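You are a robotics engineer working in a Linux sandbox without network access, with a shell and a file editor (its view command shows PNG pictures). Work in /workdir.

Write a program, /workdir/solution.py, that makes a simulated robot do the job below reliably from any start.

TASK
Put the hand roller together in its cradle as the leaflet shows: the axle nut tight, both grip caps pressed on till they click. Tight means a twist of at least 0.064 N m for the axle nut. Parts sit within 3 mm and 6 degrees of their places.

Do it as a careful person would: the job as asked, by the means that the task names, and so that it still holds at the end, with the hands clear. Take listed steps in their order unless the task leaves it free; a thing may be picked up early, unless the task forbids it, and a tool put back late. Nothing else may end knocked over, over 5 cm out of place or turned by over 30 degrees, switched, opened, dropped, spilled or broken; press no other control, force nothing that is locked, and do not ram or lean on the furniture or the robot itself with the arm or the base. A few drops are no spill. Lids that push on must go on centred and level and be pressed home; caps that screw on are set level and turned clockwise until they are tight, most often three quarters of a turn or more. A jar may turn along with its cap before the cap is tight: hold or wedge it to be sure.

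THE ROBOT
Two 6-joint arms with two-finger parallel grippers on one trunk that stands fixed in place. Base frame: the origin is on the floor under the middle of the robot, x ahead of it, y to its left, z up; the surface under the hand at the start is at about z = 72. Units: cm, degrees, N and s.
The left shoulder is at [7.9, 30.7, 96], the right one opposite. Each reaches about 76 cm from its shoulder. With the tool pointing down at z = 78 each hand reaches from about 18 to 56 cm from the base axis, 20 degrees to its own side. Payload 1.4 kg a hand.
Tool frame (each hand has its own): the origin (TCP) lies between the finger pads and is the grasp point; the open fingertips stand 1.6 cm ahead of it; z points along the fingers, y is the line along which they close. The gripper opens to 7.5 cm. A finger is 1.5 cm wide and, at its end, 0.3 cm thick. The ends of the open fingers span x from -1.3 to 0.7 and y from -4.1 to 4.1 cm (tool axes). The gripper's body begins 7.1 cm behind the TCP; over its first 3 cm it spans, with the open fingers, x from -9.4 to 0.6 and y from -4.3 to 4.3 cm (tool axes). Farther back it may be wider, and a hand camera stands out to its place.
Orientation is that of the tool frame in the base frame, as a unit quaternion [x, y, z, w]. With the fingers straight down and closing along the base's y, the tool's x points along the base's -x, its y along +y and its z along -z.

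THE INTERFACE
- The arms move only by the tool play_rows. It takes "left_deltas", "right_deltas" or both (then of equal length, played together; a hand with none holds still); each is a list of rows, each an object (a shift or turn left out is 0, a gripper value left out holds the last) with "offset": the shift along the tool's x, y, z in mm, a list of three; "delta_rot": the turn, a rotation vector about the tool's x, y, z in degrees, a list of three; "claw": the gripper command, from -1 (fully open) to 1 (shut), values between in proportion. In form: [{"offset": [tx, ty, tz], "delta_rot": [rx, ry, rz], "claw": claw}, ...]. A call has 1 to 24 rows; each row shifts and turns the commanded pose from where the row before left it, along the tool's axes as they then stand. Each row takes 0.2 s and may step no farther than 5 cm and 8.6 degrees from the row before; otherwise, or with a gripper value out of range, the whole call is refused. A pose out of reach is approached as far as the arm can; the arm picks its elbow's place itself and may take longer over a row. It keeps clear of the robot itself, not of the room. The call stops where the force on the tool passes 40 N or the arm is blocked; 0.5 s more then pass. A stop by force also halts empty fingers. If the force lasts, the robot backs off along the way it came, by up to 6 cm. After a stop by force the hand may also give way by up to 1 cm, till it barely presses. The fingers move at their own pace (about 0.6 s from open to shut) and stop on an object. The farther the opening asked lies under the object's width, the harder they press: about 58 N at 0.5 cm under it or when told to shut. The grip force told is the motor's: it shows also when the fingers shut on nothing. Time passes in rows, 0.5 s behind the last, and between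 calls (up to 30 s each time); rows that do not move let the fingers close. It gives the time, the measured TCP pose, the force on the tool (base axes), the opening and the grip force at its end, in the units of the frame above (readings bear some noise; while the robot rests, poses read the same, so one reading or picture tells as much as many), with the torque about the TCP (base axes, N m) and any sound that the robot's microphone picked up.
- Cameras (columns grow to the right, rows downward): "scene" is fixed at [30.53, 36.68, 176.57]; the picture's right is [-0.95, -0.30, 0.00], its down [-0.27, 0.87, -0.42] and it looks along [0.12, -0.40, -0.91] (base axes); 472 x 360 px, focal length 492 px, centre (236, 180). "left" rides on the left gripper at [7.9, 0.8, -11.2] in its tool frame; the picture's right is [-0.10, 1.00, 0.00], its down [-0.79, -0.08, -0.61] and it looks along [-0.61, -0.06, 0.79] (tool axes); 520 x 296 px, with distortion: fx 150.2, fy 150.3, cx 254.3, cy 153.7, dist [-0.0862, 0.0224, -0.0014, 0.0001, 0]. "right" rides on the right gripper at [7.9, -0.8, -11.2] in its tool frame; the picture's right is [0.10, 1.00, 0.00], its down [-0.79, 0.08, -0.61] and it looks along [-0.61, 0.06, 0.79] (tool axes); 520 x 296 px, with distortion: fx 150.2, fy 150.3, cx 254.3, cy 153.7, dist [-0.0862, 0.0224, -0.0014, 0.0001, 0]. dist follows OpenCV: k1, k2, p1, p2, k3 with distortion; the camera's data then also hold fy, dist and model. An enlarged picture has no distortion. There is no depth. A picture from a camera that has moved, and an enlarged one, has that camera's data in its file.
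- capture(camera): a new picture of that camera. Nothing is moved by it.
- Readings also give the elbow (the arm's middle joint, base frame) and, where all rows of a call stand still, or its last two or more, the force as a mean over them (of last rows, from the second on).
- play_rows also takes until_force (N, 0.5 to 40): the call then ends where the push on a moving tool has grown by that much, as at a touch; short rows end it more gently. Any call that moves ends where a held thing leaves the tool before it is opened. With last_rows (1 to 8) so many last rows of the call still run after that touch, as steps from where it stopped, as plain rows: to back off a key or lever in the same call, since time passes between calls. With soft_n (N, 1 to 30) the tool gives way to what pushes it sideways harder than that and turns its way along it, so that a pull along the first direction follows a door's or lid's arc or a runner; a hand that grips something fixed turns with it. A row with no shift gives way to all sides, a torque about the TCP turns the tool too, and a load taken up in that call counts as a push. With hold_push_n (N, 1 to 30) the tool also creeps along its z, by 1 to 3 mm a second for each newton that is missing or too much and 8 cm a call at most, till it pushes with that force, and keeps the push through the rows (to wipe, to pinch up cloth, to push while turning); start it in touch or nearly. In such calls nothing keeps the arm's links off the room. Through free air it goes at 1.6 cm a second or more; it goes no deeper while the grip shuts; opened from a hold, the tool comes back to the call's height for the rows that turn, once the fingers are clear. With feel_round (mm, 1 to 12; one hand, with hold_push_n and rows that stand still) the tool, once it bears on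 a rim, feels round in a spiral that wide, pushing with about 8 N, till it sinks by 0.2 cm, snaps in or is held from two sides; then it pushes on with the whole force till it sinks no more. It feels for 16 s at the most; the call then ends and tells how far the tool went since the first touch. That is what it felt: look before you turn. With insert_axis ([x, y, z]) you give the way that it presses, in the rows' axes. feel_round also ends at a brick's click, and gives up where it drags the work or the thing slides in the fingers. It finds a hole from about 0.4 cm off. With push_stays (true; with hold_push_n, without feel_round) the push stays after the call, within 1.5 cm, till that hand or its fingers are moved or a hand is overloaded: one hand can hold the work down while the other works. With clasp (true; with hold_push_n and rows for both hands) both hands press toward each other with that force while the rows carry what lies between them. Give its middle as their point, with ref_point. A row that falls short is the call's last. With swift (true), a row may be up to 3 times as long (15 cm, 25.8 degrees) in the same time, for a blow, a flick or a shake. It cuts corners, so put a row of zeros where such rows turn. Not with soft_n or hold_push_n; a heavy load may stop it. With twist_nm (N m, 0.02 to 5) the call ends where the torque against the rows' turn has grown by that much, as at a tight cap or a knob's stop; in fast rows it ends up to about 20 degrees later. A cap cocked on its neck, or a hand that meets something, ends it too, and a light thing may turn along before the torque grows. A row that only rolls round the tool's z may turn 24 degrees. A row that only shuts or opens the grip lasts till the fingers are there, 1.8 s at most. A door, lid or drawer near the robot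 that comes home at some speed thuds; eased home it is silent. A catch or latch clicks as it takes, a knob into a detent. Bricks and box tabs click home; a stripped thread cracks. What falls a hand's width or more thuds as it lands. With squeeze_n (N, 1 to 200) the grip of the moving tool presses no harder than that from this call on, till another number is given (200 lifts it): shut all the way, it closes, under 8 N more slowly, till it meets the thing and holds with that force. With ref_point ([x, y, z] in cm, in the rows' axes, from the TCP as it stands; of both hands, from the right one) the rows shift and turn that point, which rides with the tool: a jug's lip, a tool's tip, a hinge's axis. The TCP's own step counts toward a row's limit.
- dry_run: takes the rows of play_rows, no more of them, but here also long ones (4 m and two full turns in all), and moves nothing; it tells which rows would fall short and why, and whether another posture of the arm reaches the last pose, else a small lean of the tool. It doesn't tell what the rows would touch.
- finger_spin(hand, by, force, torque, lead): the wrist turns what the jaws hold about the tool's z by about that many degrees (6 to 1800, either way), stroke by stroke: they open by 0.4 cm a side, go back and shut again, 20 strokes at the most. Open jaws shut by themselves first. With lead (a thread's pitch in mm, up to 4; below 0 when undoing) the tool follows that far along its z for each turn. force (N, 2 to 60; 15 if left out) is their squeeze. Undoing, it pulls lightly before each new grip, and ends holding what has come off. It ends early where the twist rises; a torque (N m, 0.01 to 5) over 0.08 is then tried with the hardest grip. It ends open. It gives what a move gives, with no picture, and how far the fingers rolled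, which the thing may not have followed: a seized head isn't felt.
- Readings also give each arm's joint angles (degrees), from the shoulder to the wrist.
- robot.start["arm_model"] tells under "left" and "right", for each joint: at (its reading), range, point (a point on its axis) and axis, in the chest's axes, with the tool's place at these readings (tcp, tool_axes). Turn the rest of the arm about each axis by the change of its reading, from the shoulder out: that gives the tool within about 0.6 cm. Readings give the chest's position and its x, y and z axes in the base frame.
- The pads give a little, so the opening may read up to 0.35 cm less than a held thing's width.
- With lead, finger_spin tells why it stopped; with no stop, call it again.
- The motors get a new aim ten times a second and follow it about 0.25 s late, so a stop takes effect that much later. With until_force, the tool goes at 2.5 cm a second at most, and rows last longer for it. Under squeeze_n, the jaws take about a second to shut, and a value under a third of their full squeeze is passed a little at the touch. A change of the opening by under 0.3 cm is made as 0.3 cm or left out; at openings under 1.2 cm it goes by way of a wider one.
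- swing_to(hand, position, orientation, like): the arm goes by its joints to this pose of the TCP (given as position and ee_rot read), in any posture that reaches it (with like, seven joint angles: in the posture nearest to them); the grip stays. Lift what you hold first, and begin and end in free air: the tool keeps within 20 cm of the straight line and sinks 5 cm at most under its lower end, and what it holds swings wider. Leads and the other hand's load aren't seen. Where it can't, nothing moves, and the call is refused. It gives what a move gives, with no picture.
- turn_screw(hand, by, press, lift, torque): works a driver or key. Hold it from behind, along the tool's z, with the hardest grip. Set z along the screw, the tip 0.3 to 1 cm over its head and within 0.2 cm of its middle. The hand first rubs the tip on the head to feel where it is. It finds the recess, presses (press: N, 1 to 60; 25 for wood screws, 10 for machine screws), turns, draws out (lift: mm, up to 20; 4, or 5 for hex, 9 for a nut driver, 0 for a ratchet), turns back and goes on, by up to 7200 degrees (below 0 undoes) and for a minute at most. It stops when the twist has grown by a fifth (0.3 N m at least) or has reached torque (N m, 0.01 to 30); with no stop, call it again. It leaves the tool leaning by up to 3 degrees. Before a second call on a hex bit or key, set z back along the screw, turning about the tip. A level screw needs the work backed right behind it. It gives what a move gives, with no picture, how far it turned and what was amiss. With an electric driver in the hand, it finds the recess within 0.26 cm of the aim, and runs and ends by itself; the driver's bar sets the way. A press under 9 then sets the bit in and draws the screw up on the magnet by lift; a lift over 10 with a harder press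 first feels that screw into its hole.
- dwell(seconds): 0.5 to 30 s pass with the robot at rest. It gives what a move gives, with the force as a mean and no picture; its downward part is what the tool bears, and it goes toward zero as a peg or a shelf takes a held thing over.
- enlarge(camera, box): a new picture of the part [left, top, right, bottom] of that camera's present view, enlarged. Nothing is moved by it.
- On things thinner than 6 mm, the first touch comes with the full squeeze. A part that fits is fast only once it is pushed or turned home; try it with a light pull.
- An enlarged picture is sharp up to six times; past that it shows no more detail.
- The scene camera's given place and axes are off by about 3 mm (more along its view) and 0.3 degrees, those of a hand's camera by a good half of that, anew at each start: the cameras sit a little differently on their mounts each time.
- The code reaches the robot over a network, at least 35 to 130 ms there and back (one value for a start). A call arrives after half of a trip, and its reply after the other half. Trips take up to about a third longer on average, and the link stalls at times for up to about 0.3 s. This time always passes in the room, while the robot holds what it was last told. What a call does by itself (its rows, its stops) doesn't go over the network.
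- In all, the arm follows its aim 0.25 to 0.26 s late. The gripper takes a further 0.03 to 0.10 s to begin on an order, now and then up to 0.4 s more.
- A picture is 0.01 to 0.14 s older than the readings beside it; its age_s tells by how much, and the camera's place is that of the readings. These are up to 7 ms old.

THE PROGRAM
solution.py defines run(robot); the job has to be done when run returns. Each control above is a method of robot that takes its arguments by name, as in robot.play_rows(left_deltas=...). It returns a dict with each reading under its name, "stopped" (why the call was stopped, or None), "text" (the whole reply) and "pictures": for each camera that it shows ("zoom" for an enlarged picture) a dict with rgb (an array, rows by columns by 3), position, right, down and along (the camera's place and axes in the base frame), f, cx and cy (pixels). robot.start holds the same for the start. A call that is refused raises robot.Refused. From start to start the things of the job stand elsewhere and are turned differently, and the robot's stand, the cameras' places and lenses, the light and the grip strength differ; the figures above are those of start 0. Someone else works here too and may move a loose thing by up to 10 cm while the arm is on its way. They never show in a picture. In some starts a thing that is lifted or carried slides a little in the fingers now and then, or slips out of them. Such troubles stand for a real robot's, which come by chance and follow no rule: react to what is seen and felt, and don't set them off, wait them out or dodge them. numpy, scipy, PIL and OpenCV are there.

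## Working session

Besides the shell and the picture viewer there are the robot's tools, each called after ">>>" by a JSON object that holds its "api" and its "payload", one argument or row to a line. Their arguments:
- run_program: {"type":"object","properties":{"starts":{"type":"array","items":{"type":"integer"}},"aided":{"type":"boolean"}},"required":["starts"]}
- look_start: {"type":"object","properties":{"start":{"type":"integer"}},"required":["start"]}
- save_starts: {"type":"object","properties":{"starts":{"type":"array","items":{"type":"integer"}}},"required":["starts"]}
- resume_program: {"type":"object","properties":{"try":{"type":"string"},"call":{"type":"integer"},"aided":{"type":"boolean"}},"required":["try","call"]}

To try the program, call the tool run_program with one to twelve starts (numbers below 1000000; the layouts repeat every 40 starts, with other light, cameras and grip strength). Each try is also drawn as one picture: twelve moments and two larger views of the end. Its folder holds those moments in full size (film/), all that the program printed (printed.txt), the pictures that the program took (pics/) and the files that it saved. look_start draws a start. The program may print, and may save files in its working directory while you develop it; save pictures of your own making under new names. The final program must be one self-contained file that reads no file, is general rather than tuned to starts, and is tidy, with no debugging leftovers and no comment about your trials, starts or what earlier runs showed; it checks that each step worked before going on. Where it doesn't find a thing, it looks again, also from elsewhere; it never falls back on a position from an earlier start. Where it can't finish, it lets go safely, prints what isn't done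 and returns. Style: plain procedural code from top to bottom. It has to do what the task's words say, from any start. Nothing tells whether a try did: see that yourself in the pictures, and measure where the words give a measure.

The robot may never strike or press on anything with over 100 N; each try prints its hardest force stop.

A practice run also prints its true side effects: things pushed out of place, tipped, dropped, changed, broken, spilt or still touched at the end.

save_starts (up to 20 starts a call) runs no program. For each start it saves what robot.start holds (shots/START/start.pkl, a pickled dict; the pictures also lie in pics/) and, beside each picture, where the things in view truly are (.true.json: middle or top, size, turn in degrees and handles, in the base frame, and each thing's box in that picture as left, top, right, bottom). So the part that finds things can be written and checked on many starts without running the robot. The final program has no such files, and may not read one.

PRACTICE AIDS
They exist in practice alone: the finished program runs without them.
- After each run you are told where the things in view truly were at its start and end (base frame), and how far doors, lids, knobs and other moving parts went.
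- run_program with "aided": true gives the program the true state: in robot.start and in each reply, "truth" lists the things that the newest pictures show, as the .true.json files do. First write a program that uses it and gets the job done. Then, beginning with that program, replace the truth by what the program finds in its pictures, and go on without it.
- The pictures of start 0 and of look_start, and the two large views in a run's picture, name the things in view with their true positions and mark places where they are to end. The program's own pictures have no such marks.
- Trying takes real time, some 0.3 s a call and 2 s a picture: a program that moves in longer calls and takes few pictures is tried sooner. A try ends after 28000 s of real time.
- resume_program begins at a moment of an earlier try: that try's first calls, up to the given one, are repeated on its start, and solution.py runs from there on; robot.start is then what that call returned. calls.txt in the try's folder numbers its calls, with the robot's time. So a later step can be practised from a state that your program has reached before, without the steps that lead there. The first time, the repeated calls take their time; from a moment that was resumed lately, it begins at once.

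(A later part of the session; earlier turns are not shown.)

```bash
cd /workdir; cat src/g_search.py
```

```text
# ---------------------------------------------------------------- finding the parts
# The pictures' edges are laid on level planes, where the outline of each kind of part is
# sought in each stance and direction.  The best matches are then fitted and compared.

CELL, LEVEL, WAYS = 0.2, 0.25, 12
FIELD_CORNER, FIELD_SIZE = np.array([-33.0, -55.0]), (305, 550)
BUSHES = ("lower bush", "upper bush")
TINTS = dict(sleeve=((-1.1, 1.05, -0.1), (0.45, 0.3, 0.15)), core=((-0.2, 0.25, 0.05), (0.5, 0.35, 0.2)),
             grip=((-0.45, 0.8, 0.28), (0.4, 0.17, 0.14)), arm=((-0.1, 0.42, 0.03), (0.8, 0.17, 0.17)),
             bush=((0.35, 0.4, 0.0), (0.4, 0.15, 0.14)), nut=((-0.35, 0.62, 0.65), (0.55, 0.25, 0.27)),
             cap=((-0.85, 0.38, 0.0), (0.45, 0.2, 0.15)))


def edge_layers(view, known):
    """The picture's unexplained edges as they fall on the mat's plane round the camera, a layer for each direction."""
    eye = view["T"][:3, 3]
    pixels = project(view, np.dstack([*np.mgrid[-260:260, -260:260] * 0.1, np.zeros((520, 520))]) + eye * [1, 1, 0])
    fingers = [(finger + [0, view["width"] / 2, 0]) * [1, side, 1] for finger in FINGER for side in (1, -1)]
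    solids = [carry(view["tool"], finger) for finger in fingers] + [carry(T, s) for kind, T in known for s in SHAPES[kind]["pieces"]]
    free = np.ones(view["teal"].shape, np.uint8)
    for solid in solids:
        cv2.fillConvexPoly(free, cv2.convexHull(project(view, solid).astype(np.int32)), 0)
    shown = sample(cv2.erode(free, np.ones((7, 7), np.uint8), borderValue=0).astype(np.float32), pixels)
    gx, gy = np.gradient(sample(np.log(light_of(view) ** 0.45 + 0.1), pixels), axis=(0, 1))
    twice = np.sum(gy * gy - gx * gx, 2) - 2j * np.sum(gx * gy, 2)
    strength = np.clip((np.sqrt(np.abs(twice)) - 0.02) / 0.045, 0, 1) * shown * (1 - sample(view["inner"], pixels))
    lengthwise = np.maximum(-np.cos(np.angle(twice)), 0) ** 2
    long_lines = np.clip(3 * (strength * lengthwise).sum(1) / (shown.sum(1) + 100) - 0.6, 0, 1)
    strength *= 1 - cv2.dilate(long_lines[:, None], np.ones((3, 1), np.uint8)) * lengthwise
    turned = (np.angle(twice)[None] - 2 * np.pi * np.arange(WAYS)[:, None, None] / WAYS).astype(np.float32)
    return eye, shown, np.uint8(255 * strength * np.maximum(np.cos(turned), 0) ** 3)


def edge_field(layers, level, way):
    """How clearly the views agree on an edge at a height and in a direction, cell by cell."""
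    total, count = 0, 0.7
    for eye, shown, strengths in layers:
        scale = 10 * eye[2] / (eye[2] - level * LEVEL)
        x, y = (FIELD_CORNER - eye[:2]) * scale + 260
        M = np.array([[scale * CELL, 0, y], [0, scale * CELL, x]])
        seen, strength = (cv2.warpAffine(image, M, FIELD_SIZE[::-1], flags=cv2.INTER_LINEAR | cv2.WARP_INVERSE_MAP)
                          for image in (shown, strengths[way]))
        total, count = total + strength / np.float32(255), count + seen
    return total / count


def outline_matches(layers, fields, kind, T):
    """How well the outline of a part turned and raised as T matches, shifted to each cell."""
    points, tangents = own_edges(SHAPES[kind], carry(inverse(T), 100 * UP))
    points, tangents = carry(T, points), tangents @ T[:3, :3].T
    level = np.nonzero(np.abs(tangents[:, 2]) < 0.8)[0]
    level = level[::len(level) // 70 + 1]
    score = np.zeros((FIELD_SIZE[0] - 100, FIELD_SIZE[1] - 100), np.float32)
    for (x, y, z), tangent in zip(points[level], tangents[level]):
        key = (round(z / LEVEL), round(heading(tangent) * WAYS / 180) % WAYS)
        if key not in fields:
            fields[key] = edge_field(layers, *key)
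        i, j = 50 + round(x / CELL), 50 + round(y / CELL)
        score += fields[key][i:i + score.shape[0], j:j + score.shape[1]]
    return score / len(level)


def likely_poses(layers, fields, kind, stance, count):
    """The best matches for a kind of part in one stance."""
    upright = SHAPES[kind]["round"] and abs(stance[2, 2]) > 0.99
    length = np.ptp(SHAPES[kind]["corners"], axis=0).max()
    yaws = [0] if upright else np.arange(0, 360 if kind in ("arm", "bush", "cap") else 180, min(50 / length, 20))
    poses = [pose(z * UP, turn("z", yaw)) @ stance for yaw in yaws for z in (TABLE, 0) + (0.7, 1.4) * (kind == "arm")]
    best, which = 0, 0
    for k, T in enumerate(poses):
        score = outline_matches(layers, fields, kind, T)
        best, which = np.maximum(best, score), np.where(score > best, k, which)
    peaks = np.argwhere(best == cv2.dilate(best, np.ones((9, 9), np.uint8)))
    peaks = peaks[np.argsort(-best[tuple(peaks.T)])[:count]]
    return [shifted(poses[which[tuple(peak)]], np.r_[FIELD_CORNER + CELL * (peak + 50), 0]) for peak in peaks]


def tint_of(views, kind, T, known):
    """The colour of a part's upper side against the mat's: brightness, redness and yellowness, as logarithms."""
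    shape, colours = SHAPES[kind], []
    points = carry(T, shape["skin"] + 0.15 * unit(shape["middle"] - shape["skin"]))
    for view in views:
        seen = unhidden(view, points, known)
        if seen.sum() > 10 and view["inner"].sum() > 2000:
            mat = np.median(view["rgb"][view["inner"] > 0], 0)
            colours.append(np.log((sample(view["rgb"], project(view, points[seen])[None])[0] + 10.0) / (mat + 10)))
    red, green, blue = np.concatenate(colours).T if colours else np.zeros((3, 1))
    return np.median([green, red - green, green - blue], 1)


def support_gap(kind, T, known):
    """How far a part would hang in the air, or below zero, lie inside the mat or something else."""
    points = carry(T, np.r_[SHAPES[kind]["corners"], SHAPES[kind]["skin"]])
    return min([above_ground(points)] + [part_gap(other, place, points) for other, place in known])


def wrong_end_up(views, T):
    """Whether the upper end of a standing cap belies its pose: the open end shows a dark hole."""
    top = carry(T, [0, 0, 1.1 * (T[2, 2] > 0)])
    shades = [[np.median(sample(light_of(view), project(view, top + ring(radius, 0))[None])) for radius in (0.08, 0.5)] for view in views]
    return np.median([inner / (outer + 1e-4) for inner, outer in shades]) < 0.5 if T[2, 2] > 0.8 else T[2, 2] < -0.8 and min(
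        inner / (outer + 1e-4) for inner, outer in shades) > 0.6


def weigh_up(views, kind, T, known):
    """A rough pose fitted to the pictures, and before it, how well edges, colour and support bear it out."""
    views = [view for view in views if in_picture(view, carry(T, SHAPES[kind]["corners"])).mean() > 0.3]
    for reach in (0.45, 0.25):
        T, share, _ = fit_shape(views, SHAPES[kind], T, spread_of(0.35, 8), known, reach)
    usual, play = TINTS[kind]
    middle = SHAPES[kind]["middle"]
    if any(other == kind and np.linalg.norm(carry(T, middle) - carry(place, middle)) < 1.1 for other, place in known):
        return 0.0, T
    strange = np.maximum(np.abs(tint_of(views, kind, T, known) - usual) / play - 1, 0).sum()
    return share - 0.3 * strange - 0.6 * max(abs(support_gap(kind, T, known)) - 0.12, 0), T


def best_of(matches):
    return max(matches, key=lambda match: match[0])


def polish(views, kind, match, known, rounds):
    """Tries poses close to a match for as long as it is not convincing."""
    for _ in range(rounds):
        if match[0] > 0.85:
            break
        sway = np.radians(12 if SHAPES[kind]["round"] else 5)
        T = twisted(match[1], world["dice"].normal(0, [0.15] * 3 + [sway] * 3), carry(match[1], SHAPES[kind]["middle"]))
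        match = best_of([match, weigh_up(views, kind, T, known)])
    return match


def search(views, names):
    """Finds these parts anew in the pictures; those that are not seen are forgotten."""
    for name in names:
        things.pop(name, None)
    views = [view for view in views if view["fixed"]]
    layers, fields = [edge_layers(view, others_than()) for view in views], {}
    for name in sorted(names, key=lambda name: list(TINTS).index(STEPS[name]["kind"])) if views else []:
        kind, known, match = STEPS[name]["kind"], others_than(), (-1.0, np.eye(4))
        for stance in sorted(STANCES[kind], key=lambda T: tilt_between(kind, T, STEPS[name]["seat"]) > 45):
            if match[0] < 0.75:
                guesses = likely_poses(layers, fields, kind, stance, 6 if SHAPES[kind]["round"] else 3)
                found = best_of([weigh_up(views, kind, T, known) for T in guesses])
                match = best_of([match, polish(views, kind, found, known, 8 * (0.35 < found[0] < 0.75))])
        dbg('search', name, match[0], show(match[1]))
        if match[0] > 0.55:
            things[name] = dict(kind=kind, T=match[1])
    if all(name in things and name in names for name in BUSHES) and things[BUSHES[0]]["T"][2, 2] < things[BUSHES[1]]["T"][2, 2]:
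        things[BUSHES[0]], things[BUSHES[1]] = things[BUSHES[1]], things[BUSHES[0]]


def levelled(kind, T):
    """A pose made exact where the part plainly rests on the mat or the table in one of its stances."""
    for stance in STANCES[kind]:
        for turned in GRASPS[kind]["turns"]:
            up = (T @ turned)[:3, :3] @ stance[2, :3]
            if angle_between(up, UP) < (5 if SHAPES[kind]["round"] else 1.5):
                flat = twisted(T, np.r_[0, 0, 0, np.cross(up, UP)], carry(T, SHAPES[kind]["middle"]))
                gap = above_ground(carry(flat, SHAPES[kind]["corners"]))
                return shifted(flat, -gap * UP) if abs(gap) < 0.15 else T
    return T


def look_closely(name):
    """Takes a loose part's exact pose from two sides; where it is not there, gives the wide pictures taken."""
    kind, known, middle = things[name]["kind"], others_than(name), middle_of(name)
    views = two_views(middle + (corners_of(name) - middle) + 0.7 * unit(corners_of(name) - middle))
    guesses, ground = [things[name]["T"]], middle * [1, 1, 0] - above_ground(middle[None] * [1, 1, 0]) * UP
    for stance in STANCES[kind] if kind in ("bush", "nut", "cap") else []:
        guesses += [pose(ground, turn("z", yaw)) @ stance for yaw in range(0, 360 if abs(stance[2, 2]) < 0.9 else 1, 30)]
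    close = [view for view in views if "fixed" not in view]
    worth, T = polish(close, kind, best_of([weigh_up(close, kind, T, known) for T in guesses]), known, 16)
    dbg('closely', name, worth, show(T), '->', show(levelled(kind, T)))
    for view in close: dbg_keep(view, 'closely', name, T)
    if worth < 0.5:
        return [view for view in views if "fixed" in view]
    things[name]["T"] = levelled(kind, T)
    return None


def locate(name):
    """Finds a loose part: where it was, else near there, else anywhere, with views from ever new places."""
    for shift in (3, -3, 6, None):
        for _ in range(2):
            if name in things:
                views = look_closely(name)
                if views is None:
                    return
                search(views, [name])
        if shift is not None:
            search(overview(shift), [other for other in STEPS if other not in world["fitted"]])
    raise Trouble("the %s is nowhere to be seen" % name)
```

```bash
cd /workdir; cat src/a_head.py src/b_arm.py src/e_move.py
```

```text
"""Puts the hand roller together in its cradle.

All places are in the mat's frame: origin in the middle of the mat's top, axes
along those of the robot's base, lengths in cm.  Poses are 4 x 4 matrices.
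The hand cameras find their own pose from the grid printed on the mat, and
each such fix refines a model of how the arms differ from their readings.
"""
import cv2
import numpy as np
from scipy.ndimage import gaussian_filter1d
from scipy.spatial import ConvexHull

HANDS = ("left", "right")
UP = np.array([0.0, 0.0, 1.0])
MAT_HALF = np.array([16.5, 39.0])
MAT_HEIGHT = 72.6
TABLE = -0.6

world = {}
arms = {}
things = {}


class Trouble(Exception):
    """A step that did not work."""


# ---------------------------------------------------------------- poses

def unit(v):
    v = np.asarray(v, float)
    return v / np.maximum(np.linalg.norm(v, axis=-1, keepdims=True), 1e-12)


def rot(vector):
    return cv2.Rodrigues(np.asarray(vector, float))[0]


def rotvec(R):
    return cv2.Rodrigues(np.array(R[:3, :3], float))[0].ravel()


def pose(p=(0, 0, 0), R=np.eye(3)):
    T = np.eye(4)
    T[:3, :3], T[:3, 3] = R, p
    return T


def inverse(T):
    return np.linalg.inv(T)


def carry(T, points):
    return np.asarray(points, float) @ T[:3, :3].T + T[:3, 3]


def shifted(T, offset):
    return pose(T[:3, 3] + offset, T[:3, :3])


def twisted(T, twist, pivot=None):
    """T turned about the pivot (its origin if none) by twist[3:], then shifted by twist[:3]."""
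    pivot = T[:3, 3] if pivot is None else pivot
    R = rot(twist[3:])
    return pose(pivot + R @ (T[:3, 3] - pivot) + twist[:3], R @ T[:3, :3])


def twist_between(A, B, pivot=None):
    pivot = A[:3, 3] if pivot is None else pivot
    D = B @ inverse(A)
    return np.r_[carry(D, pivot) - pivot, rotvec(D)]


def turn(axis, degrees):
    return rot(np.eye(3)["xyz".index(axis)] * np.radians(degrees))


def facing(azimuth, pitch=0.0, lean=0.0):
    """Tool axes: fingers down, swung towards the azimuth by pitch and sideways by lean."""
    return turn("z", azimuth) @ turn("x", lean) @ turn("y", 180 - pitch)


def angle_between(a, b):
    return np.degrees(np.arccos(np.clip(unit(a) @ unit(b), -1, 1)))


def heading(v):
    return np.degrees(np.arctan2(v[1], v[0]))


# ---------------------------------------------------------------- arm kinematics

UPPER_ARM, FOREARM, WRIST_LINK, SHOULDER_OUT = 26.4, 25.225, 7.4, 2.0
WRIST_IN_TOOL = np.array([-4.4, 0.0, -16.633])
ELBOW_STRAIGHT = np.radians(13.77)
JOINT_LOW = np.radians([-140, -86, 14, -87, -86, -117])
JOINT_HIGH = np.radians([140, 116, 173, 87, 86, 117])
STIFFNESS = np.array([8000, 8000, 9000, 1500, 1000, 1000])


def arm_base(hand):
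    return np.array([6.0, 30.0 if hand == "left" else -30.0, 96.0]) - world["origin"]


def joints_for(hand, T):
    """Joint angles for tool poses of any leading shape, and the reach left to spare."""
    R, z = T[..., :3, :3], T[..., :3, 2]
    wrist = T[..., :3, 3] + R @ WRIST_IN_TOOL - arm_base(hand)
    yaw = np.arctan2(wrist[..., 1], wrist[..., 0])
    out = np.stack([np.cos(yaw), np.sin(yaw), 0 * yaw], -1)
    side = np.arcsin(np.clip(np.sum(z * np.cross(UP, out), -1), -1, 1))
    dip = np.arctan2(np.sum(z * out, -1), z[..., 2]) % (2 * np.pi)
    u = np.sum(wrist * out, -1) - SHOULDER_OUT - WRIST_LINK * np.sin(dip)
    v = wrist[..., 2] - WRIST_LINK * np.cos(dip)
    span = np.hypot(u, v)
    bend = np.arccos(np.clip((span ** 2 - UPPER_ARM ** 2 - FOREARM ** 2) / (2 * UPPER_ARM * FOREARM), -1, 1))
    shoulder = np.arctan2(u, v) - np.arctan2(FOREARM * np.sin(bend), UPPER_ARM + FOREARM * np.cos(bend))
    elbow = bend + ELBOW_STRAIGHT
    x0 = out * np.cos(dip)[..., None] - UP * np.sin(dip)[..., None]
    roll = np.arctan2(np.sum(R[..., 0] * np.cross(z, x0), -1), np.sum(R[..., 0] * x0, -1))
    return np.stack([yaw, shoulder, elbow, dip - shoulder - elbow, side, roll], -1), UPPER_ARM + FOREARM - span


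def chain(hand, q):
    """Tool pose for joint angles, with a point on each joint's axis and that axis."""
    out = np.array([np.cos(q[0]), np.sin(q[0]), 0.0])
    across = np.cross(UP, out)
    dip = q[1] + q[2] + q[3]
    points = [arm_base(hand), arm_base(hand) + SHOULDER_OUT * out]
    for length, angle in ((UPPER_ARM, q[1]), (FOREARM, q[1] + q[2] - ELBOW_STRAIGHT), (WRIST_LINK, dip)):
        points.append(points[-1] + length * (np.sin(angle) * out + np.cos(angle) * UP))
    x0 = out * np.cos(dip) - UP * np.sin(dip)
    z = np.cos(q[4]) * (np.sin(dip) * out + np.cos(dip) * UP) + np.sin(q[4]) * across
    x = np.cos(q[5]) * x0 + np.sin(q[5]) * np.cross(z, x0)
    R = np.c_[x, np.cross(z, x), z]
    axes = np.array([UP, across, across, across, -x0, z])
    return pose(points[-1] - R @ WRIST_IN_TOOL, R), np.array(points + points[-1:]), axes


def room_left(hand, T, offsets=0.0):
    """How far inside the arm's limits readings lie, roughly in cm; below zero is out of reach."""
    q, spare = joints_for(hand, T)
    return np.minimum(spare, 15 * np.minimum(q - offsets - JOINT_LOW, JOINT_HIGH - q + offsets).min(-1))


# ---------------------------------------------------------------- how the arm differs from its readings
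# The model's terms: joint offsets, sag of four joints, play of the first joint,
# a shift of the base, and a rest that fades as the arm moves on.

MODEL_MEAN = np.r_[np.zeros(6), np.radians([0.35, 0.1, 0.8, 2.8]), np.radians(-0.12), np.zeros(9)]
MODEL_SPREAD = np.r_[np.radians([1, 1.5, 1.5, 1.5, 1.5, 4]), np.radians([0.4, 0.5, 0.7, 0.7]), np.radians(0.04),
                     0.5, 0.5, 0.15, 0.06, 0.08, 0.06, np.radians([0.2, 0.15, 0.12])]
JOINTS, BASE, REST = slice(0, 6), slice(11, 14), slice(14, 20)


def model_terms(hand, read):
    T, points, axes = chain(hand, joints_for(hand, read)[0])
    J = np.r_[np.cross(axes, T[:3, 3] - points).T, axes.T]
    weight_at = points[4] + 8 * T[:3, 2]
    load = np.sum(axes * np.cross(weight_at - points, -UP), 1) / 30
    return np.c_[J, J[:, 1:5] * load[1:5], J[:, 0] * arms[hand]["play"], np.eye(6, 3), np.eye(6)]


def true_of(hand, read):
    return twisted(read, model_terms(hand, read) @ arms[hand]["model"])


def read_of(hand, true):
    read = true
    for _ in range(4):
        read = twisted(read, twist_between(true_of(hand, read), true, read[:3, 3]))
    return read


def room_at(hand, true):
    """The room that the arm has at true poses."""
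    model, true = arms[hand]["model"], np.array(true)
    true[..., :3, 3] -= model[BASE]
    return room_left(hand, true, model[JOINTS])


def tool(hand):
    """Where the tool truly is."""
    return true_of(hand, arms[hand]["read"])


def update_model(hand, A, residual, noise):
    arm = arms[hand]
    gain = arm["cov"] @ A.T @ np.linalg.inv(A @ arm["cov"] @ A.T + noise)
    arm["model"] = arm["model"] + gain @ residual
    cov = arm["cov"] - gain @ A @ arm["cov"]
    arm["cov"] = (cov + cov.T) / 2


def fade_rest(hand, moved):
    arm = arms[hand]
    keep = np.ones(len(MODEL_MEAN))
    keep[REST] = np.exp(-moved / 12)
    arm["model"] = arm["model"] * keep
    arm["cov"] = arm["cov"] * np.outer(keep, keep) + np.diag((1 - keep ** 2) * MODEL_SPREAD ** 2)


# ---------------------------------------------------------------- moving

def read_pose(reply, hand):
    x, y, z, w = unit(reply[hand + "_ee_rot"])
    R = rot(unit([x, y, z]) * 2 * np.arctan2(np.linalg.norm([x, y, z]), w))
    return pose(np.array(reply[hand + "_position"]) - world["origin"], R)


def take_in(reply):
    dbg_reply(reply)
    world["clicks"] += any(line.startswith("heard") and ("snap" in line or "click" in line) for line in reply["text"].splitlines())
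    for hand in HANDS:
        if hand + "_position" in reply:
            arm, read = arms[hand], read_pose(reply, hand)
            step = twist_between(arm["read"], read)
            swing = joints_for(hand, read)[0][0] - joints_for(hand, arm["read"])[0][0]
            arm["play"] = np.clip(arm["play"] + swing / np.radians(0.12), -1, 1)
            fade_rest(hand, np.linalg.norm(step[:3]) + 15 * np.linalg.norm(step[3:]))
            arm.update(read=read, width=reply[hand + "_grip_width"], force=np.array(reply[hand + "_contact_force"]))
    return reply


def camera_pose(picture):
    u, _, vt = np.linalg.svd(np.c_[picture["right"], picture["down"], picture["along"]])
    return pose(np.array(picture["position"]) - world["origin"], u @ vt)


def wake(robot):
    world.update(robot=robot, origin=np.array([0.0, 0.0, MAT_HEIGHT]), dice=np.random.default_rng(0), clicks=0,
                 fitted=[], failures=[])
    for hand in HANDS:
        read, picture = read_pose(robot.start, hand), robot.start["pictures"][hand]
        arms[hand] = dict(read=read, play=0.0, model=MODEL_MEAN.copy(), cov=np.diag(MODEL_SPREAD ** 2),
                          mount=inverse(read) @ camera_pose(picture), size=np.array(picture["rgb"].shape[1::-1]),
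                          lens=(picture["f"], np.array([picture["cx"], picture["cy"]])), held=None, parked=True,
                          calibrated=False)
    take_in(robot.start)


def play(hand, path, claw=None, start=None, **options):
    """Runs through poses as the arm reads them, one row each, from a start or from its present reading."""
    last = arms[hand]["read"] if start is None else start
    for first in range(0, len(path), 24):
        rows = []
        for T in path[first:first + 24]:
            step, last = inverse(last) @ T, T
            rows.append({"offset": (10 * step[:3, 3]).tolist(), "delta_rot": np.degrees(rotvec(step)).tolist()})
        if claw is not None:
            rows[0]["claw"] = float(claw)
        reply = take_in(world["robot"].play_rows(**{hand + "_deltas": rows}, **options))
        if reply["stopped"]:
            break
    return reply


def line(A, B, step=2.0, degrees=6.0):
    twist = twist_between(A, B)
    n = int(np.ceil(max(np.linalg.norm(twist[:3]) / step, np.degrees(np.linalg.norm(twist[3:])) / degrees, 1)))
    return [twisted(A, twist * k / n) for k in range(1, n + 1)]


def sweep(hand, A, B):
    """The way from A to B by the joints, in steps that one row may take."""
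    qa, qb = joints_for(hand, A)[0], joints_for(hand, B)[0]
    fine = [chain(hand, qa + (qb - qa) * s)[0] for s in np.linspace(0, 1, 9)]
    pace = max(max(np.linalg.norm(t[:3]) / 2.5, np.degrees(np.linalg.norm(t[3:])) / 7)
               for t in map(twist_between, fine, fine[1:]))
    n = int(np.ceil(max(8 * pace, 1)))
    return [chain(hand, qa + (qb - qa) * k / n)[0] for k in range(1, n + 1)]


def straining(hand, read, point, force):
    """The aim at which the soft joints, held at a reading, push with a force at a point of the tool."""
    q = joints_for(hand, read)[0]
    _, points, axes = chain(hand, q)
    return chain(hand, q + np.cross(axes, carry(read, point) - points) @ force / STIFFNESS)[0]


def within_limits(hand, q):
    return chain(hand, np.clip(q, JOINT_LOW + 0.05, JOINT_HIGH - 0.03))[0]
# ---------------------------------------------------------------- keeping clear of things

BODY_MIDDLE, BODY_HALF = np.array([0.0, 0.0, 82.2]), np.array([16.9, 43.7, 4.6])
LEAFLET = np.array([-1.0, 0.0, 0.35, 18.5])
ABOVE_LOOSE_THINGS = 8.5


def obstacles(*but):
    return np.concatenate([carry(t["T"], SHAPES[t["kind"]]["skin"]) for name, t in things.items() if name not in but])


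def above_ground(points):
    return np.minimum(points[:, 2] - TABLE, np.maximum(points[:, 2], (np.abs(points[:, :2]) - MAT_HALF).max(1))).min()


def free_space(points):
    """How far a set of points stays from the table, the mat, the robot's body and the leaflet."""
    body = (np.abs(points + world["origin"] - BODY_MIDDLE) - BODY_HALF).max(-1)
    return min(above_ground(points), body.min(), (points @ LEAFLET[:3]).min() + LEAFLET[3])


def gap_to(solids, T, points, middle, half):
    local = carry(inverse(T), points)
    local = local[(np.abs(local - middle) < half + 3).all(1)]
    return distance_to(solids, local).min() if len(local) else 3.0


def part_gap(kind, T, points):
    shape = SHAPES[kind]
    return gap_to(shape["solids"], T, points, shape["middle"], np.ptp(shape["corners"], axis=0) / 2)


def hand_gap(T, width, points):
    return min(free_space(carry(T, hand_points(width))),
               gap_to(hand_solids(width), T, points, [0, 0, -9.5], np.array([10, 6, 11.5])))


def body_points(hand):
    """The hand and its load, in the tool's frame."""
    arm = arms[hand]
    load = [carry(arm["hold"], SHAPES[things[arm["held"]]["kind"]]["corners"])] if arm["held"] else []
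    return np.concatenate([hand_points(arm["width"])] + load)


def clearance(hand, T, points):
    arm = arms[hand]
    gap = min(hand_gap(T, arm["width"], points), free_space(carry(T, body_points(hand))))
    return min(gap, part_gap(things[arm["held"]]["kind"], T @ arm["hold"], points)) if arm["held"] else gap


# ---------------------------------------------------------------- ways through free air

def raised(hand, T, height):
    """The nearest pose in reach at which hand and load are above a height."""
    rise = max(height - carry(T, body_points(hand))[:, 2].min(), 0)
    return within_limits(hand, joints_for(hand, shifted(T, rise * UP))[0])


def detours(hand, start, goal):
    if np.linalg.norm((goal - start)[:2, 3]) < 9:
        yield []
    for height in ABOVE_LOOSE_THINGS + np.array([0.5, 2.5, 4.5, 7, 10, 14]):
        ends = [raised(hand, T, height) for T in (start, goal)]
        yield ends
        yield [ends[0], raised(hand, within_limits(hand, np.mean([joints_for(hand, T)[0] for T in ends], 0)), height + 2), ends[1]]
    yield []
    for _ in range(150):
        ends = [shifted(T, world["dice"].uniform([-4, -5, 0], [8, 5, 14])) for T in (start, goal)]
        yield [within_limits(hand, joints_for(hand, T)[0] + world["dice"].normal(0, 0.1, 6)) for T in ends]


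def route(hand, goal):
    """A way to a pose that keeps clear of everything known, as readings."""
    points, start, goal = obstacles(arms[hand]["held"]), arms[hand]["read"], read_of(hand, goal)
    ends = [(T, clearance(hand, true_of(hand, T), points) - 0.25) for T in (start, goal)]

    def is_clear(T):
        margin = min([1.5] + [gap + 0.15 * np.linalg.norm((T - end)[:3, 3]) for end, gap in ends])
        return clearance(hand, true_of(hand, T), points) > margin

    for via in detours(hand, start, goal):
        stops, path = [start, *via, goal], []
        for A, B in zip(stops, stops[1:]):
            leg = sweep(hand, A, B)
            if not all(map(is_clear, leg)):
                break
            path += leg + leg[-1:]
        else:
            return path
    raise Trouble("no free way for the %s hand" % hand)


def travel(hand, goal):
    for other in HANDS:
        if other != hand:
            park(other)
    arms[hand]["parked"] = False
    follow(hand, route(hand, goal))


def follow(hand, path):
    reply = play(hand, path)
    if reply["stopped"] or np.linalg.norm((arms[hand]["read"] - path[-1])[:3, 3]) > 3:
        raise Trouble("the %s hand did not get there (%s)" % (hand, reply["stopped"]))


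def park(hand):
    if not arms[hand]["parked"]:
        side = 1 if hand == "left" else -1
        follow(hand, route(hand, pose(np.array([29, 41 * side, 97]) - world["origin"], facing(15 * side))))
        arms[hand]["parked"] = True


# ---------------------------------------------------------------- short, exact moves

def glide(hand, goal, step=0.8, **options):
    """Straight to a pose."""
    return play(hand, line(arms[hand]["read"], read_of(hand, goal), step, 4), **options)


def misses(hand, goal, points):
    """How far points of the tool lie from their places, sideways and in height."""
    miss = carry(goal, points) - carry(tool(hand), points)
    return np.linalg.norm(miss[:, :2], axis=1).max(), np.abs(miss[:, 2]).max()


def nudge(hand, goal, points, gain=0.6, down=0.0):
    """Takes back most of what the soft joints left of the way to a pose, and sinks a little."""
    now = tool(hand)
    pivot = carry(now, points).mean(0)
    return glide(hand, shifted(twisted(now, gain * twist_between(now, goal, pivot), pivot), -down * UP))


def settle(hand, goal, points=np.zeros((1, 3)), sideways=0.06, height=0.1, tries=14):
    for _ in range(tries):
        if np.all(np.array(misses(hand, goal, points)) < (sideways, height)):
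            return True
        nudge(hand, goal, points)
    return False


def rise(hand, by):
    goal = shifted(tool(hand), by * UP)
    goal = true_of(hand, within_limits(hand, joints_for(hand, read_of(hand, goal))[0])) if room_left(hand, read_of(hand, goal)) < 0 else goal
    for _ in range(3):
        glide(hand, goal)
        if goal[2, 3] - tool(hand)[2, 3] < 0.5:
            break


def open_to(hand, width):
    play(hand, [arms[hand]["read"]] * 3, claw=1 - 2 * min(width, 7.5) / 7.5, squeeze_n=200)


def shut(hand, squeeze):
    play(hand, [arms[hand]["read"]] * 6, claw=1, squeeze_n=squeeze)
```

```bash
cd /workdir; cat src/f_plan.py src/g_look.py
```

```text
# ---------------------------------------------------------------- grasps
# A grasp is a pose of the tool in the part's frame.  Each kind of part has its
# grasps, their widths and likings, the turns that leave the part unchanged, and
# the rolls at which it can be started on its seat where the arm's reach is short.

FINGER_ROOM = 1.3


def about(point, R):
    return pose(point - R @ point, R)


def round_grasps(kind, width, low, high, reversible):
    """Pinches across a cylinder, at every pitch, that take in its near end."""
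    grasps, long = [], high - low > 3
    for pitch in np.arange(-180, 180, 7.5):
        R = facing(0, pitch)
        sense = 1 if R[2, 2] < 1e-6 else -1
        pad = np.array([0.4 * np.sin(np.radians(pitch)) * abs(R[2, 2]) * sense, 0, 0.8 if long else 1.25])
        ahead = -(sense * (np.array([(-0.65, 0, 1.6), (0.55, 0, 1.6)]) - pad) @ R[2]).min()
        depth = (2.0 if long else high - low - 0.22) - ahead
        level = high - depth if sense > 0 else low + depth
        if abs(R[2, 2]) < 0.5 and not long:
            level = (low + high) / 2
        grasps.append((pose(level * UP - R @ pad, R), width, -0.02 * min(abs(pitch), 180 - abs(pitch))))
    turns = [pose(R=turn("z", a)) for a in range(0, 360, 10)]
    return grasp_set(grasps, turns + [T @ about(SHAPES[kind]["middle"], turn("x", 180)) for T in turns if reversible])


def bar_grasps(width, places, edge, leans):
    """Pinches across a bar; one that leans about the bar's edge holds by friction alone and is a late choice."""
    return [(pose(place - R @ [-0.1, 0, 0.9], R), width, liking - 0.02 * abs(pitch) - (3 + 0.3 * abs(lean)) * (lean != 0))
            for place, liking in places for azimuth in (0, 180) for pitch in np.arange(-30, 53, 7.5) for lean in leans
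            for R in [rot(unit(edge) * np.radians(lean)) @ facing(azimuth, pitch)]]


def face_grasps():
    """Pinches on the faces of the side arm's slope, from beside it."""
    found, normal = [], np.cross(unit(SLOPE), [0, 1, 0])
    for angle in np.radians(np.arange(0, 360, 10)):
        z = np.cos(angle) * unit(SLOPE) + [0, np.sin(angle), 0]
        for y in (normal, -normal) if abs(z[1]) > 0.45 else ():
            R = np.c_[np.cross(y, z), y, z]
            poses = [pose([3.95, 0, 1.7] + along * unit(SLOPE) - R @ [-0.05, 0, 1.25], R) for along in (-0.6, -0.3, 0, 0.3, 0.6)]
            gaps = [distance_to(hand_solids(PLATE + FINGER_ROOM), carry(inverse(T), SHAPES["arm"]["skin"])).min() for T in poses]
            found += [(poses[np.argmax(gaps)], PLATE, -FACE_COST)] if max(gaps) > 0.3 else []
    return found


def grasp_set(grasps, turns, rolls=(0,)):
    poses, widths, likings = map(np.array, zip(*grasps))
    return dict(poses=poses, widths=widths, likings=likings, turns=np.array(turns), rolls=rolls)


SLOPE, FACE_COST = (2.1, 0, -CRANK), 5.0
GRASPS = dict(
    bush=round_grasps("bush", 3.0, 0, 0.7, False), core=round_grasps("core", 2.5, 0, 7, True),
    sleeve=round_grasps("sleeve", 3.8, 0, 7, True), nut=round_grasps("nut", 2.2, 0, 1, True),
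    cap=round_grasps("cap", 1.4, 0, 1, False),
    grip=grasp_set(bar_grasps(2.6, [((x, 0, 1.35), -0.3 * abs(x)) for x in (0, -1.5, 1.5, -3, 3)], (1, 0, 0), [0]),
                   [about(SHAPES["grip"]["middle"], R) for R in [np.eye(3)] + [turn(axis, 180) for axis in "xyz"]],
                   (0, -5, 5, -8, 8, -11, 11, -14, 14, -17, 17)),
    arm=grasp_set(bar_grasps(1.8, [((4.2, 0, 1.3), 0), ((3.8, 0, 1.95), -0.3), ((3.3, 0, 2.7), -1)], SLOPE, (0, -8, 8, -13, 13, -18, 18, -23, 23))
                  + face_grasps(), [np.eye(4)]))


# ---------------------------------------------------------------- planning a carry
# Worths are at most zero: they count the want of room in the arm and dislike of the grasp.

AMPLE_ROOM, RELAY_COST = 3.5, 3.0
HAND_HULL = hand_points(0)[ConvexHull(hand_points(0)).vertices]


def worth_of(room):
    return np.where(room > 0, np.minimum(room - AMPLE_ROOM, 0) + 5 * np.minimum(room - 1.2, 0), -np.inf)


def rate_grasp(hand, kind, k, places, lift):
    """The worth of a grasp at each of these poses of the part; minus infinity where it cannot be."""
    poses = places @ GRASPS[kind]["poses"][k]
    room = np.minimum(room_at(hand, poses), room_at(hand, pose(lift * UP) @ poses))
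    floor = np.minimum((places[..., 2, :3] @ SHAPES[kind]["corners"].T).min(-1) + places[..., 2, 3], 0)
    for normal, limit in ((UP, floor), (LEAFLET[:3], -LEAFLET[3])):
        local = normal @ poses[..., :3, :3]
        lowest = (local @ HAND_HULL.T).min(-1) - np.abs(local[..., 1]) * (GRASPS[kind]["widths"][k] + FINGER_ROOM) / 2
        room[lowest + poses[..., :3, 3] @ normal < limit + 0.14] = 0
    return worth_of(room) - world["failures"].count((hand, kind, k))


def usable(hand, T, width, lift, points):
    """Whether the tool can come straight down to a pose."""
    heights = np.arange(0, lift + 0.01, lift / 4)
    return (all(hand_gap(shifted(T, z * UP), width, points) > 0.12 + 0.1 * min(z, 3) for z in heights)
            and all(room_left(hand, read_of(hand, shifted(T, z * UP))) > 0.15 for z in (0, lift)))


def best_usable(hand, poses, worths, width, lift, points):
    """The pose with the most room for both the arm and the hand, and its worth."""
    found = [(-np.inf, -np.inf, 0)]
    for k in np.argsort(-worths)[:24]:
        if np.isfinite(worths[k]) and usable(hand, poses[k], width, lift, points):
            q = joints_for(hand, poses[k])[0]
            gap = min(gap_to(hand_solids(width), poses[k], points, [0, 0, -9.5], np.array([10, 6, 11.5])), 1)
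            found.append((worths[k] + 2 * gap - 0.4 * np.abs(q[4:]).sum(), worths[k] + gap - 1, k))
    _, worth, k = max(found)
    return poses[k], worth


def plan_carry(name, ends, lift, bonus=0.0):
    """The best way to take a part to one of these poses with a single grasp."""
    kind, points, options = things[name]["kind"], obstacles(name), []
    grasps = GRASPS[kind]
    starts = things[name]["T"] @ grasps["turns"]
    for hand in HANDS:
        for k, liking in enumerate(grasps["likings"]):
            picks = 0.5 * rate_grasp(hand, kind, k, starts, 3.0)
            if np.isfinite(picks.max()):
                places = rate_grasp(hand, kind, k, ends, lift) + bonus
                options.append((picks.max() + places.max() + liking, hand, k, picks, places))
    best = dict(worth=-np.inf)
    for hope, hand, k, picks, places in sorted(options, key=lambda option: -option[0])[:80]:
        if hope <= best["worth"] + 0.3:
            break
        width, grasp = grasps["widths"][k], grasps["poses"][k]
        place, place_worth = best_usable(hand, ends @ grasp, places, width + 0.8, lift, points)
        pick, pick_worth = best_usable(hand, starts @ grasp, picks, width + FINGER_ROOM, 3.0, points)
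        worth = pick_worth + place_worth + grasps["likings"][k]
        if worth > best["worth"]:
            best = dict(hand=hand, worth=worth, width=width, grasp=grasp, key=(hand, kind, k),
                        start=pick @ inverse(grasp), end=place @ inverse(grasp))
    return best


def last_grasps(name, ends, lift, bonus):
    """The worths of the best grasps with which a part can be put in one of these poses."""
    kind, points, worths = things[name]["kind"], obstacles(name), {}
    grasps = GRASPS[kind]
    rated = [(rate_grasp(hand, kind, k, ends, lift) + bonus + liking, hand, k)
             for hand in HANDS for k, liking in enumerate(grasps["likings"])]
    for places, hand, k in sorted(rated, key=lambda entry: -entry[0].max()):
        if places.max() <= max([-np.inf, *worths.values()]) - 4:
            break
        worths[hand, k] = best_usable(hand, ends @ grasps["poses"][k], places, grasps["widths"][k] + 0.8, lift, points)[1]
    return worths


def tilt_between(kind, A, B):
    """By how much a part has to be tipped over to get from one pose to another."""
    return min(angle_between(up, B[2, :3]) for up in (A @ GRASPS[kind]["turns"])[:, 2, :3])


def depots(name, stances, leans):
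    """Free poses on the mat for putting a part down, each with the leans at which it may be let go there."""
    kind, points, found = things[name]["kind"], obstacles(name), []
    spots = np.array([(x, y, 0.0) for x in (-12, -8, -4, 0) for y in range(-30, 31, 5)])
    free = np.minimum([np.linalg.norm((points - spot)[:, :2], axis=1).min() for spot in spots], 6 if SHAPES[kind]["round"] else 9)
    liking = free - 0.1 * np.linalg.norm(spots + world["origin"] - [42, 0, MAT_HEIGHT], axis=1)
    for _ in range(5):
        spot = spots[liking.argmax()]
        liking[np.linalg.norm(spots - spot, axis=1) < 7] = -np.inf
        for stance in stances:
            ways = np.array([resting(kind, turn("x", lean) @ stance[:3, :3]) for lean in leans])
            for yaw in range(0, 360, 30 if SHAPES[kind]["round"] else 15):
                poses = pose(spot, turn("z", yaw)) @ ways
                on_mat = np.all(np.abs(carry(poses[0], SHAPES[kind]["corners"])[:, :2]) < MAT_HALF)
                found += [poses] if on_mat and part_gap(kind, poses[0], points) > 1.8 else []
    if not found:
        raise Trouble("there is no room to put the %s down" % name)
    return np.array(found)[:, :, None] @ GRASPS[kind]["turns"]


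def plan_relay(name, end, at_end):
    """The first carry of the best way to a pose on which the part is put down, or tipped over, between grasps."""
    kind = things[name]["kind"]
    likings, tipping = GRASPS[kind]["likings"], tilt_between(kind, things[name]["T"], end) > 45
    leans = np.array([0, 15, -15, 30, -30][:1 if not tipping else 3 if kind in ("core", "sleeve") else 5])
    places = depots(name, [T for T in STANCES[kind] if tipping or tilt_between(kind, T, end) < 45], leans)
    pairs = [(hand, k) for hand in HANDS for k in range(len(likings)) if (hand, k) in at_end or tipping and (likings[k] > -3 or likings[k] == -FACE_COST)]
    at_depot = np.array([rate_grasp(hand, kind, k, places, 3.0).max(-1) for hand, k in pairs])
    holding, costs = np.array([at_end.get(pair, -np.inf) for pair in pairs]), RELAY_COST + np.abs(leans) / 8
    for _ in range(3):
        onward = (0.5 * at_depot[:, :, 0] + holding[:, None]).max(0)[:, None] - costs
        holding = np.maximum(holding, (at_depot + onward).max((1, 2)) + likings[[k for _, k in pairs]])
    return plan_carry(name, places.reshape(-1, 4, 4), 3.0, np.repeat(onward.ravel(), places.shape[2]))


def plan_way(name, end, lift):
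    """The next carry on a part's way to a pose, and whether it is the last."""
    grasps = GRASPS[things[name]["kind"]]
    ends = np.concatenate([end @ pose(R=turn("x", roll)) @ grasps["turns"] for roll in grasps["rolls"]])
    bonus = np.repeat([-0.6 * abs(roll) - (roll != 0) for roll in grasps["rolls"]], len(grasps["turns"]))
    direct, relay = plan_carry(name, ends, lift, bonus), dict(worth=-np.inf)
    at_end = last_grasps(name, ends, lift, bonus) if direct["worth"] < -RELAY_COST - 1 else {}
    if at_end and direct["worth"] < max(at_end.values()) - RELAY_COST - 1:
        relay = plan_relay(name, end, at_end)
    if max(direct["worth"], relay["worth"]) == -np.inf:
        raise Trouble("the %s cannot be brought to its place" % name)
    return (relay, False) if relay["worth"] > direct["worth"] + 1 else (direct, True)
# ---------------------------------------------------------------- looking at things

GAZE = 20.0


def middle_of(name):
    return carry(things[name]["T"], SHAPES[things[name]["kind"]]["middle"])


def others_than(*names):
    return [(t["kind"], t["T"]) for name, t in things.items() if name not in names]


def close_up(hand, points):
    """An enlarged picture that just takes in the points."""
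    arm = arms[hand]
    lens = dict(T=tool(hand) @ arm["mount"], f=arm["lens"][0], centre=arm["lens"][1])
    pixels = project(lens, points)
    zoom = np.clip(np.min(arm["size"] / (np.ptp(pixels, axis=0) + 14)), 1.3, 6)
    return snap(hand, zoom, lens["T"][:3, 3] + 15 * rays(lens, (pixels.min(0) + pixels.max(0)) / 2))


def corners_of(name):
    return carry(things[name]["T"], SHAPES[things[name]["kind"]]["corners"])


def viewpoints(hand, target, distance, points):
    """Tool poses from which the camera sees the points, with how good each is."""
    eye, cloud, options = arms[hand]["mount"][:3, 3], obstacles(), []
    ray = turn("y", -GAZE) @ UP
    for azimuth in range(-165, 166, 15):
        for pitch in (-10, 0, 12, 25, 38):
            R = facing(azimuth, pitch)
            T = pose(target - R @ (eye + distance * ray), R)
            room = room_at(hand, T)
            if room > 0.8 and hand_gap(T, 7.5, cloud) > 2:
                hidden = hidden_by(hand_solids(7.5)[:5], T, points, carry(T, eye), 0.5)
                for kind, place in others_than():
                    hidden |= hidden_by(SHAPES[kind]["solids"], place, points, carry(T, eye), -0.1)
                roll = abs(joints_for(hand, T)[0][5])
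                options.append((min(room, 2) - 10 * hidden.mean() - 0.04 * abs(pitch - 18) - 0.5 * roll, azimuth, T))
    return options


def two_views(*subjects, distance=21):
    """A wide picture and a close one of each set of points, from each of two sides."""
    points = np.concatenate([s[np.linspace(0, len(s) - 1, 16).astype(int)] for s in subjects])
    target, pairs = (points.min(0) + points.max(0)) / 2, []
    for hand in HANDS:
        options = viewpoints(hand, target, distance, points)
        pairs += [(a[0] + b[0] + 0.12 * min(b[1] - a[1], 75) + 3 * (not arms[hand]["parked"]), hand, a[2], b[2])
                  for a in options for b in options if 0 < b[1] - a[1] <= 90]
    if not pairs:
        raise Trouble("no place to look from")
    _, hand, *poses = max(pairs, key=lambda pair: pair[0])
    views = []
    for T in sorted(poses, key=lambda T: angle_between(T[:3, 0], tool(hand)[:3, 0])):
        travel(hand, T)
        if arms[hand]["width"] < 7:
            open_to(hand, 7.5)
        views += [look(hand, 1.6, target)] + [close_up(hand, subject) for subject in subjects]
    return views


def refit(name, views, shift, degrees, reach=0.2, axes=None):
    """Pose of a thing from pictures, the share of its edges found, and the covariance."""
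    kind, T = things[name]["kind"], things[name]["T"]
    spread = spread_of(shift, degrees, np.eye(3) if axes is None else axes)
    if SHAPES[kind]["round"]:
        level = np.eye(6) - np.outer(np.r_[0, 0, 0, T[:3, 2]], np.r_[0, 0, 0, T[:3, 2]]) * 0.999
        spread = level @ spread @ level
    squash = np.eye(4)
    for arm in arms.values():
        if arm["held"] == name and kind == "sleeve":
            squash[1, 1] = min((arm["width"] - 0.03) / 3.76, 1)
    T, share, cov = fit_shape(views, SHAPES[kind], T @ squash, spread, others_than(name, "fixtures"), reach)
    return T @ inverse(squash), share, cov


# ---------------------------------------------------------------- finding the mat

CRADLED = pose([5.5, 6.0, 0.0], turn("z", -90))


def sight_from(hand, place, pitch):
    """A wide picture, its camera's pose by the mat's grid and outline, and where that puts the mat."""
    goal = within_limits(hand, joints_for(hand, read_of(hand, pose(place, facing(0, pitch))))[0])
    follow(hand, sweep(hand, arms[hand]["read"], goal) + [goal])
    if not arms[hand]["calibrated"]:
        open_to(hand, 4.5)
        arms[hand]["calibrated"] = calibrate_mount(hand)
        open_to(hand, 7.5)
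    view = snap(hand, 1.25, carry(tool(hand), [0, 0, 12.0]))
    rough = grid_search(view, 8.8)
    if rough is None:
        return None
    middle = np.r_[mat_middle(view, rough), 0]
    fit = grid_fit(view, shifted(rough, -middle), spread_of(1.0, 2.0))
    dbg_keep(view, 'sight')
    middle = middle - twist_between(view["T"], rough, view["tool"][:3, 3])[:3] * [1, 1, 0]
    return fit and dict(view=view, fit=fit, middle=middle, read=arms[hand]["read"])


def first_sights(hand):
    """Looks for the mat, then from over its own end of it, until two sights agree."""
    side, sights = 1 if hand == "left" else -1, []
    arms[hand]["parked"] = False
    for x, y, height in ((38, 22, 20), (42, 14, 17), (34, 26, 17), (46, 24, 19), (40, 30, 15), (36, 18, 22)):
        place = np.array([x, y * side, height], float)
        if sights:
            place = np.minimum(sights[-1]["middle"] + [x - 52, (y + 14) * side, 16], [44, 99, 16])
        sight = sight_from(hand, place, 10 if sights else 0)
        dbg('sight', hand, place, sight and sight["middle"])
        for earlier in sights if sight else []:
            if np.linalg.norm(sight["middle"] - earlier["middle"]) < 1.3:
                return earlier, sight
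        sights += [sight] if sight else []
    raise Trouble("the mat cannot be seen")


def find_mat():
    things.update(frame=dict(kind="frame", T=CRADLED), fixtures=dict(kind="fixtures", T=np.eye(4)))
    sights = first_sights("left") + first_sights("right")
    middle = np.mean([sight["middle"] for sight in sights], 0)
    world["origin"] = world["origin"] + middle
    for sight in sights:
        hand = sight["view"]["hand"]
        fade_rest(hand, 20)
        arms[hand]["read"] = shifted(sight["read"], -middle)
        learn_from(dict(hand=hand, tool=tool(hand), T=tool(hand) @ arms[hand]["mount"]), sight["fit"])
    dbg('boot', world["origin"])


def overview(shift):
    """Pictures from high above spots all over the mat, shifted along it, the nearer hand taking each."""
    views = []
    spots = [(x, y + shift) for k, y in enumerate(range(35, -36, -14)) for x in ((3, -14), (-14, 3))[k % 2]]
    for hand in sorted(HANDS, key=lambda hand: arms[hand]["parked"]):
        for x, y in spots:
            if (y + world["origin"][1] > 0) != (hand == "left"):
                continue
            target, options = np.array([x, y, 0.0]), []
            for pitch in range(-12, 40, 6):
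                for azimuth in range(-45, 46, 15):
                    for distance in (28, 32):
                        R = facing(azimuth, pitch)
                        T = pose(target - R @ (arms[hand]["mount"][:3, 3] + distance * turn("y", -12) @ UP), R)
                        points = carry(T, hand_points(7.5))
                        if room_at(hand, T) > 1.5 and points[:, 2].min() > 12 and free_space(points) > 2:
                            options.append((abs(pitch + 3) + 0.2 * abs(azimuth) + distance, len(options), T))
            if options:
                travel(hand, min(options)[2])
                views.append(look(hand, 2.1, target))
                dbg_keep(views[-1], 'survey')
    return views
```

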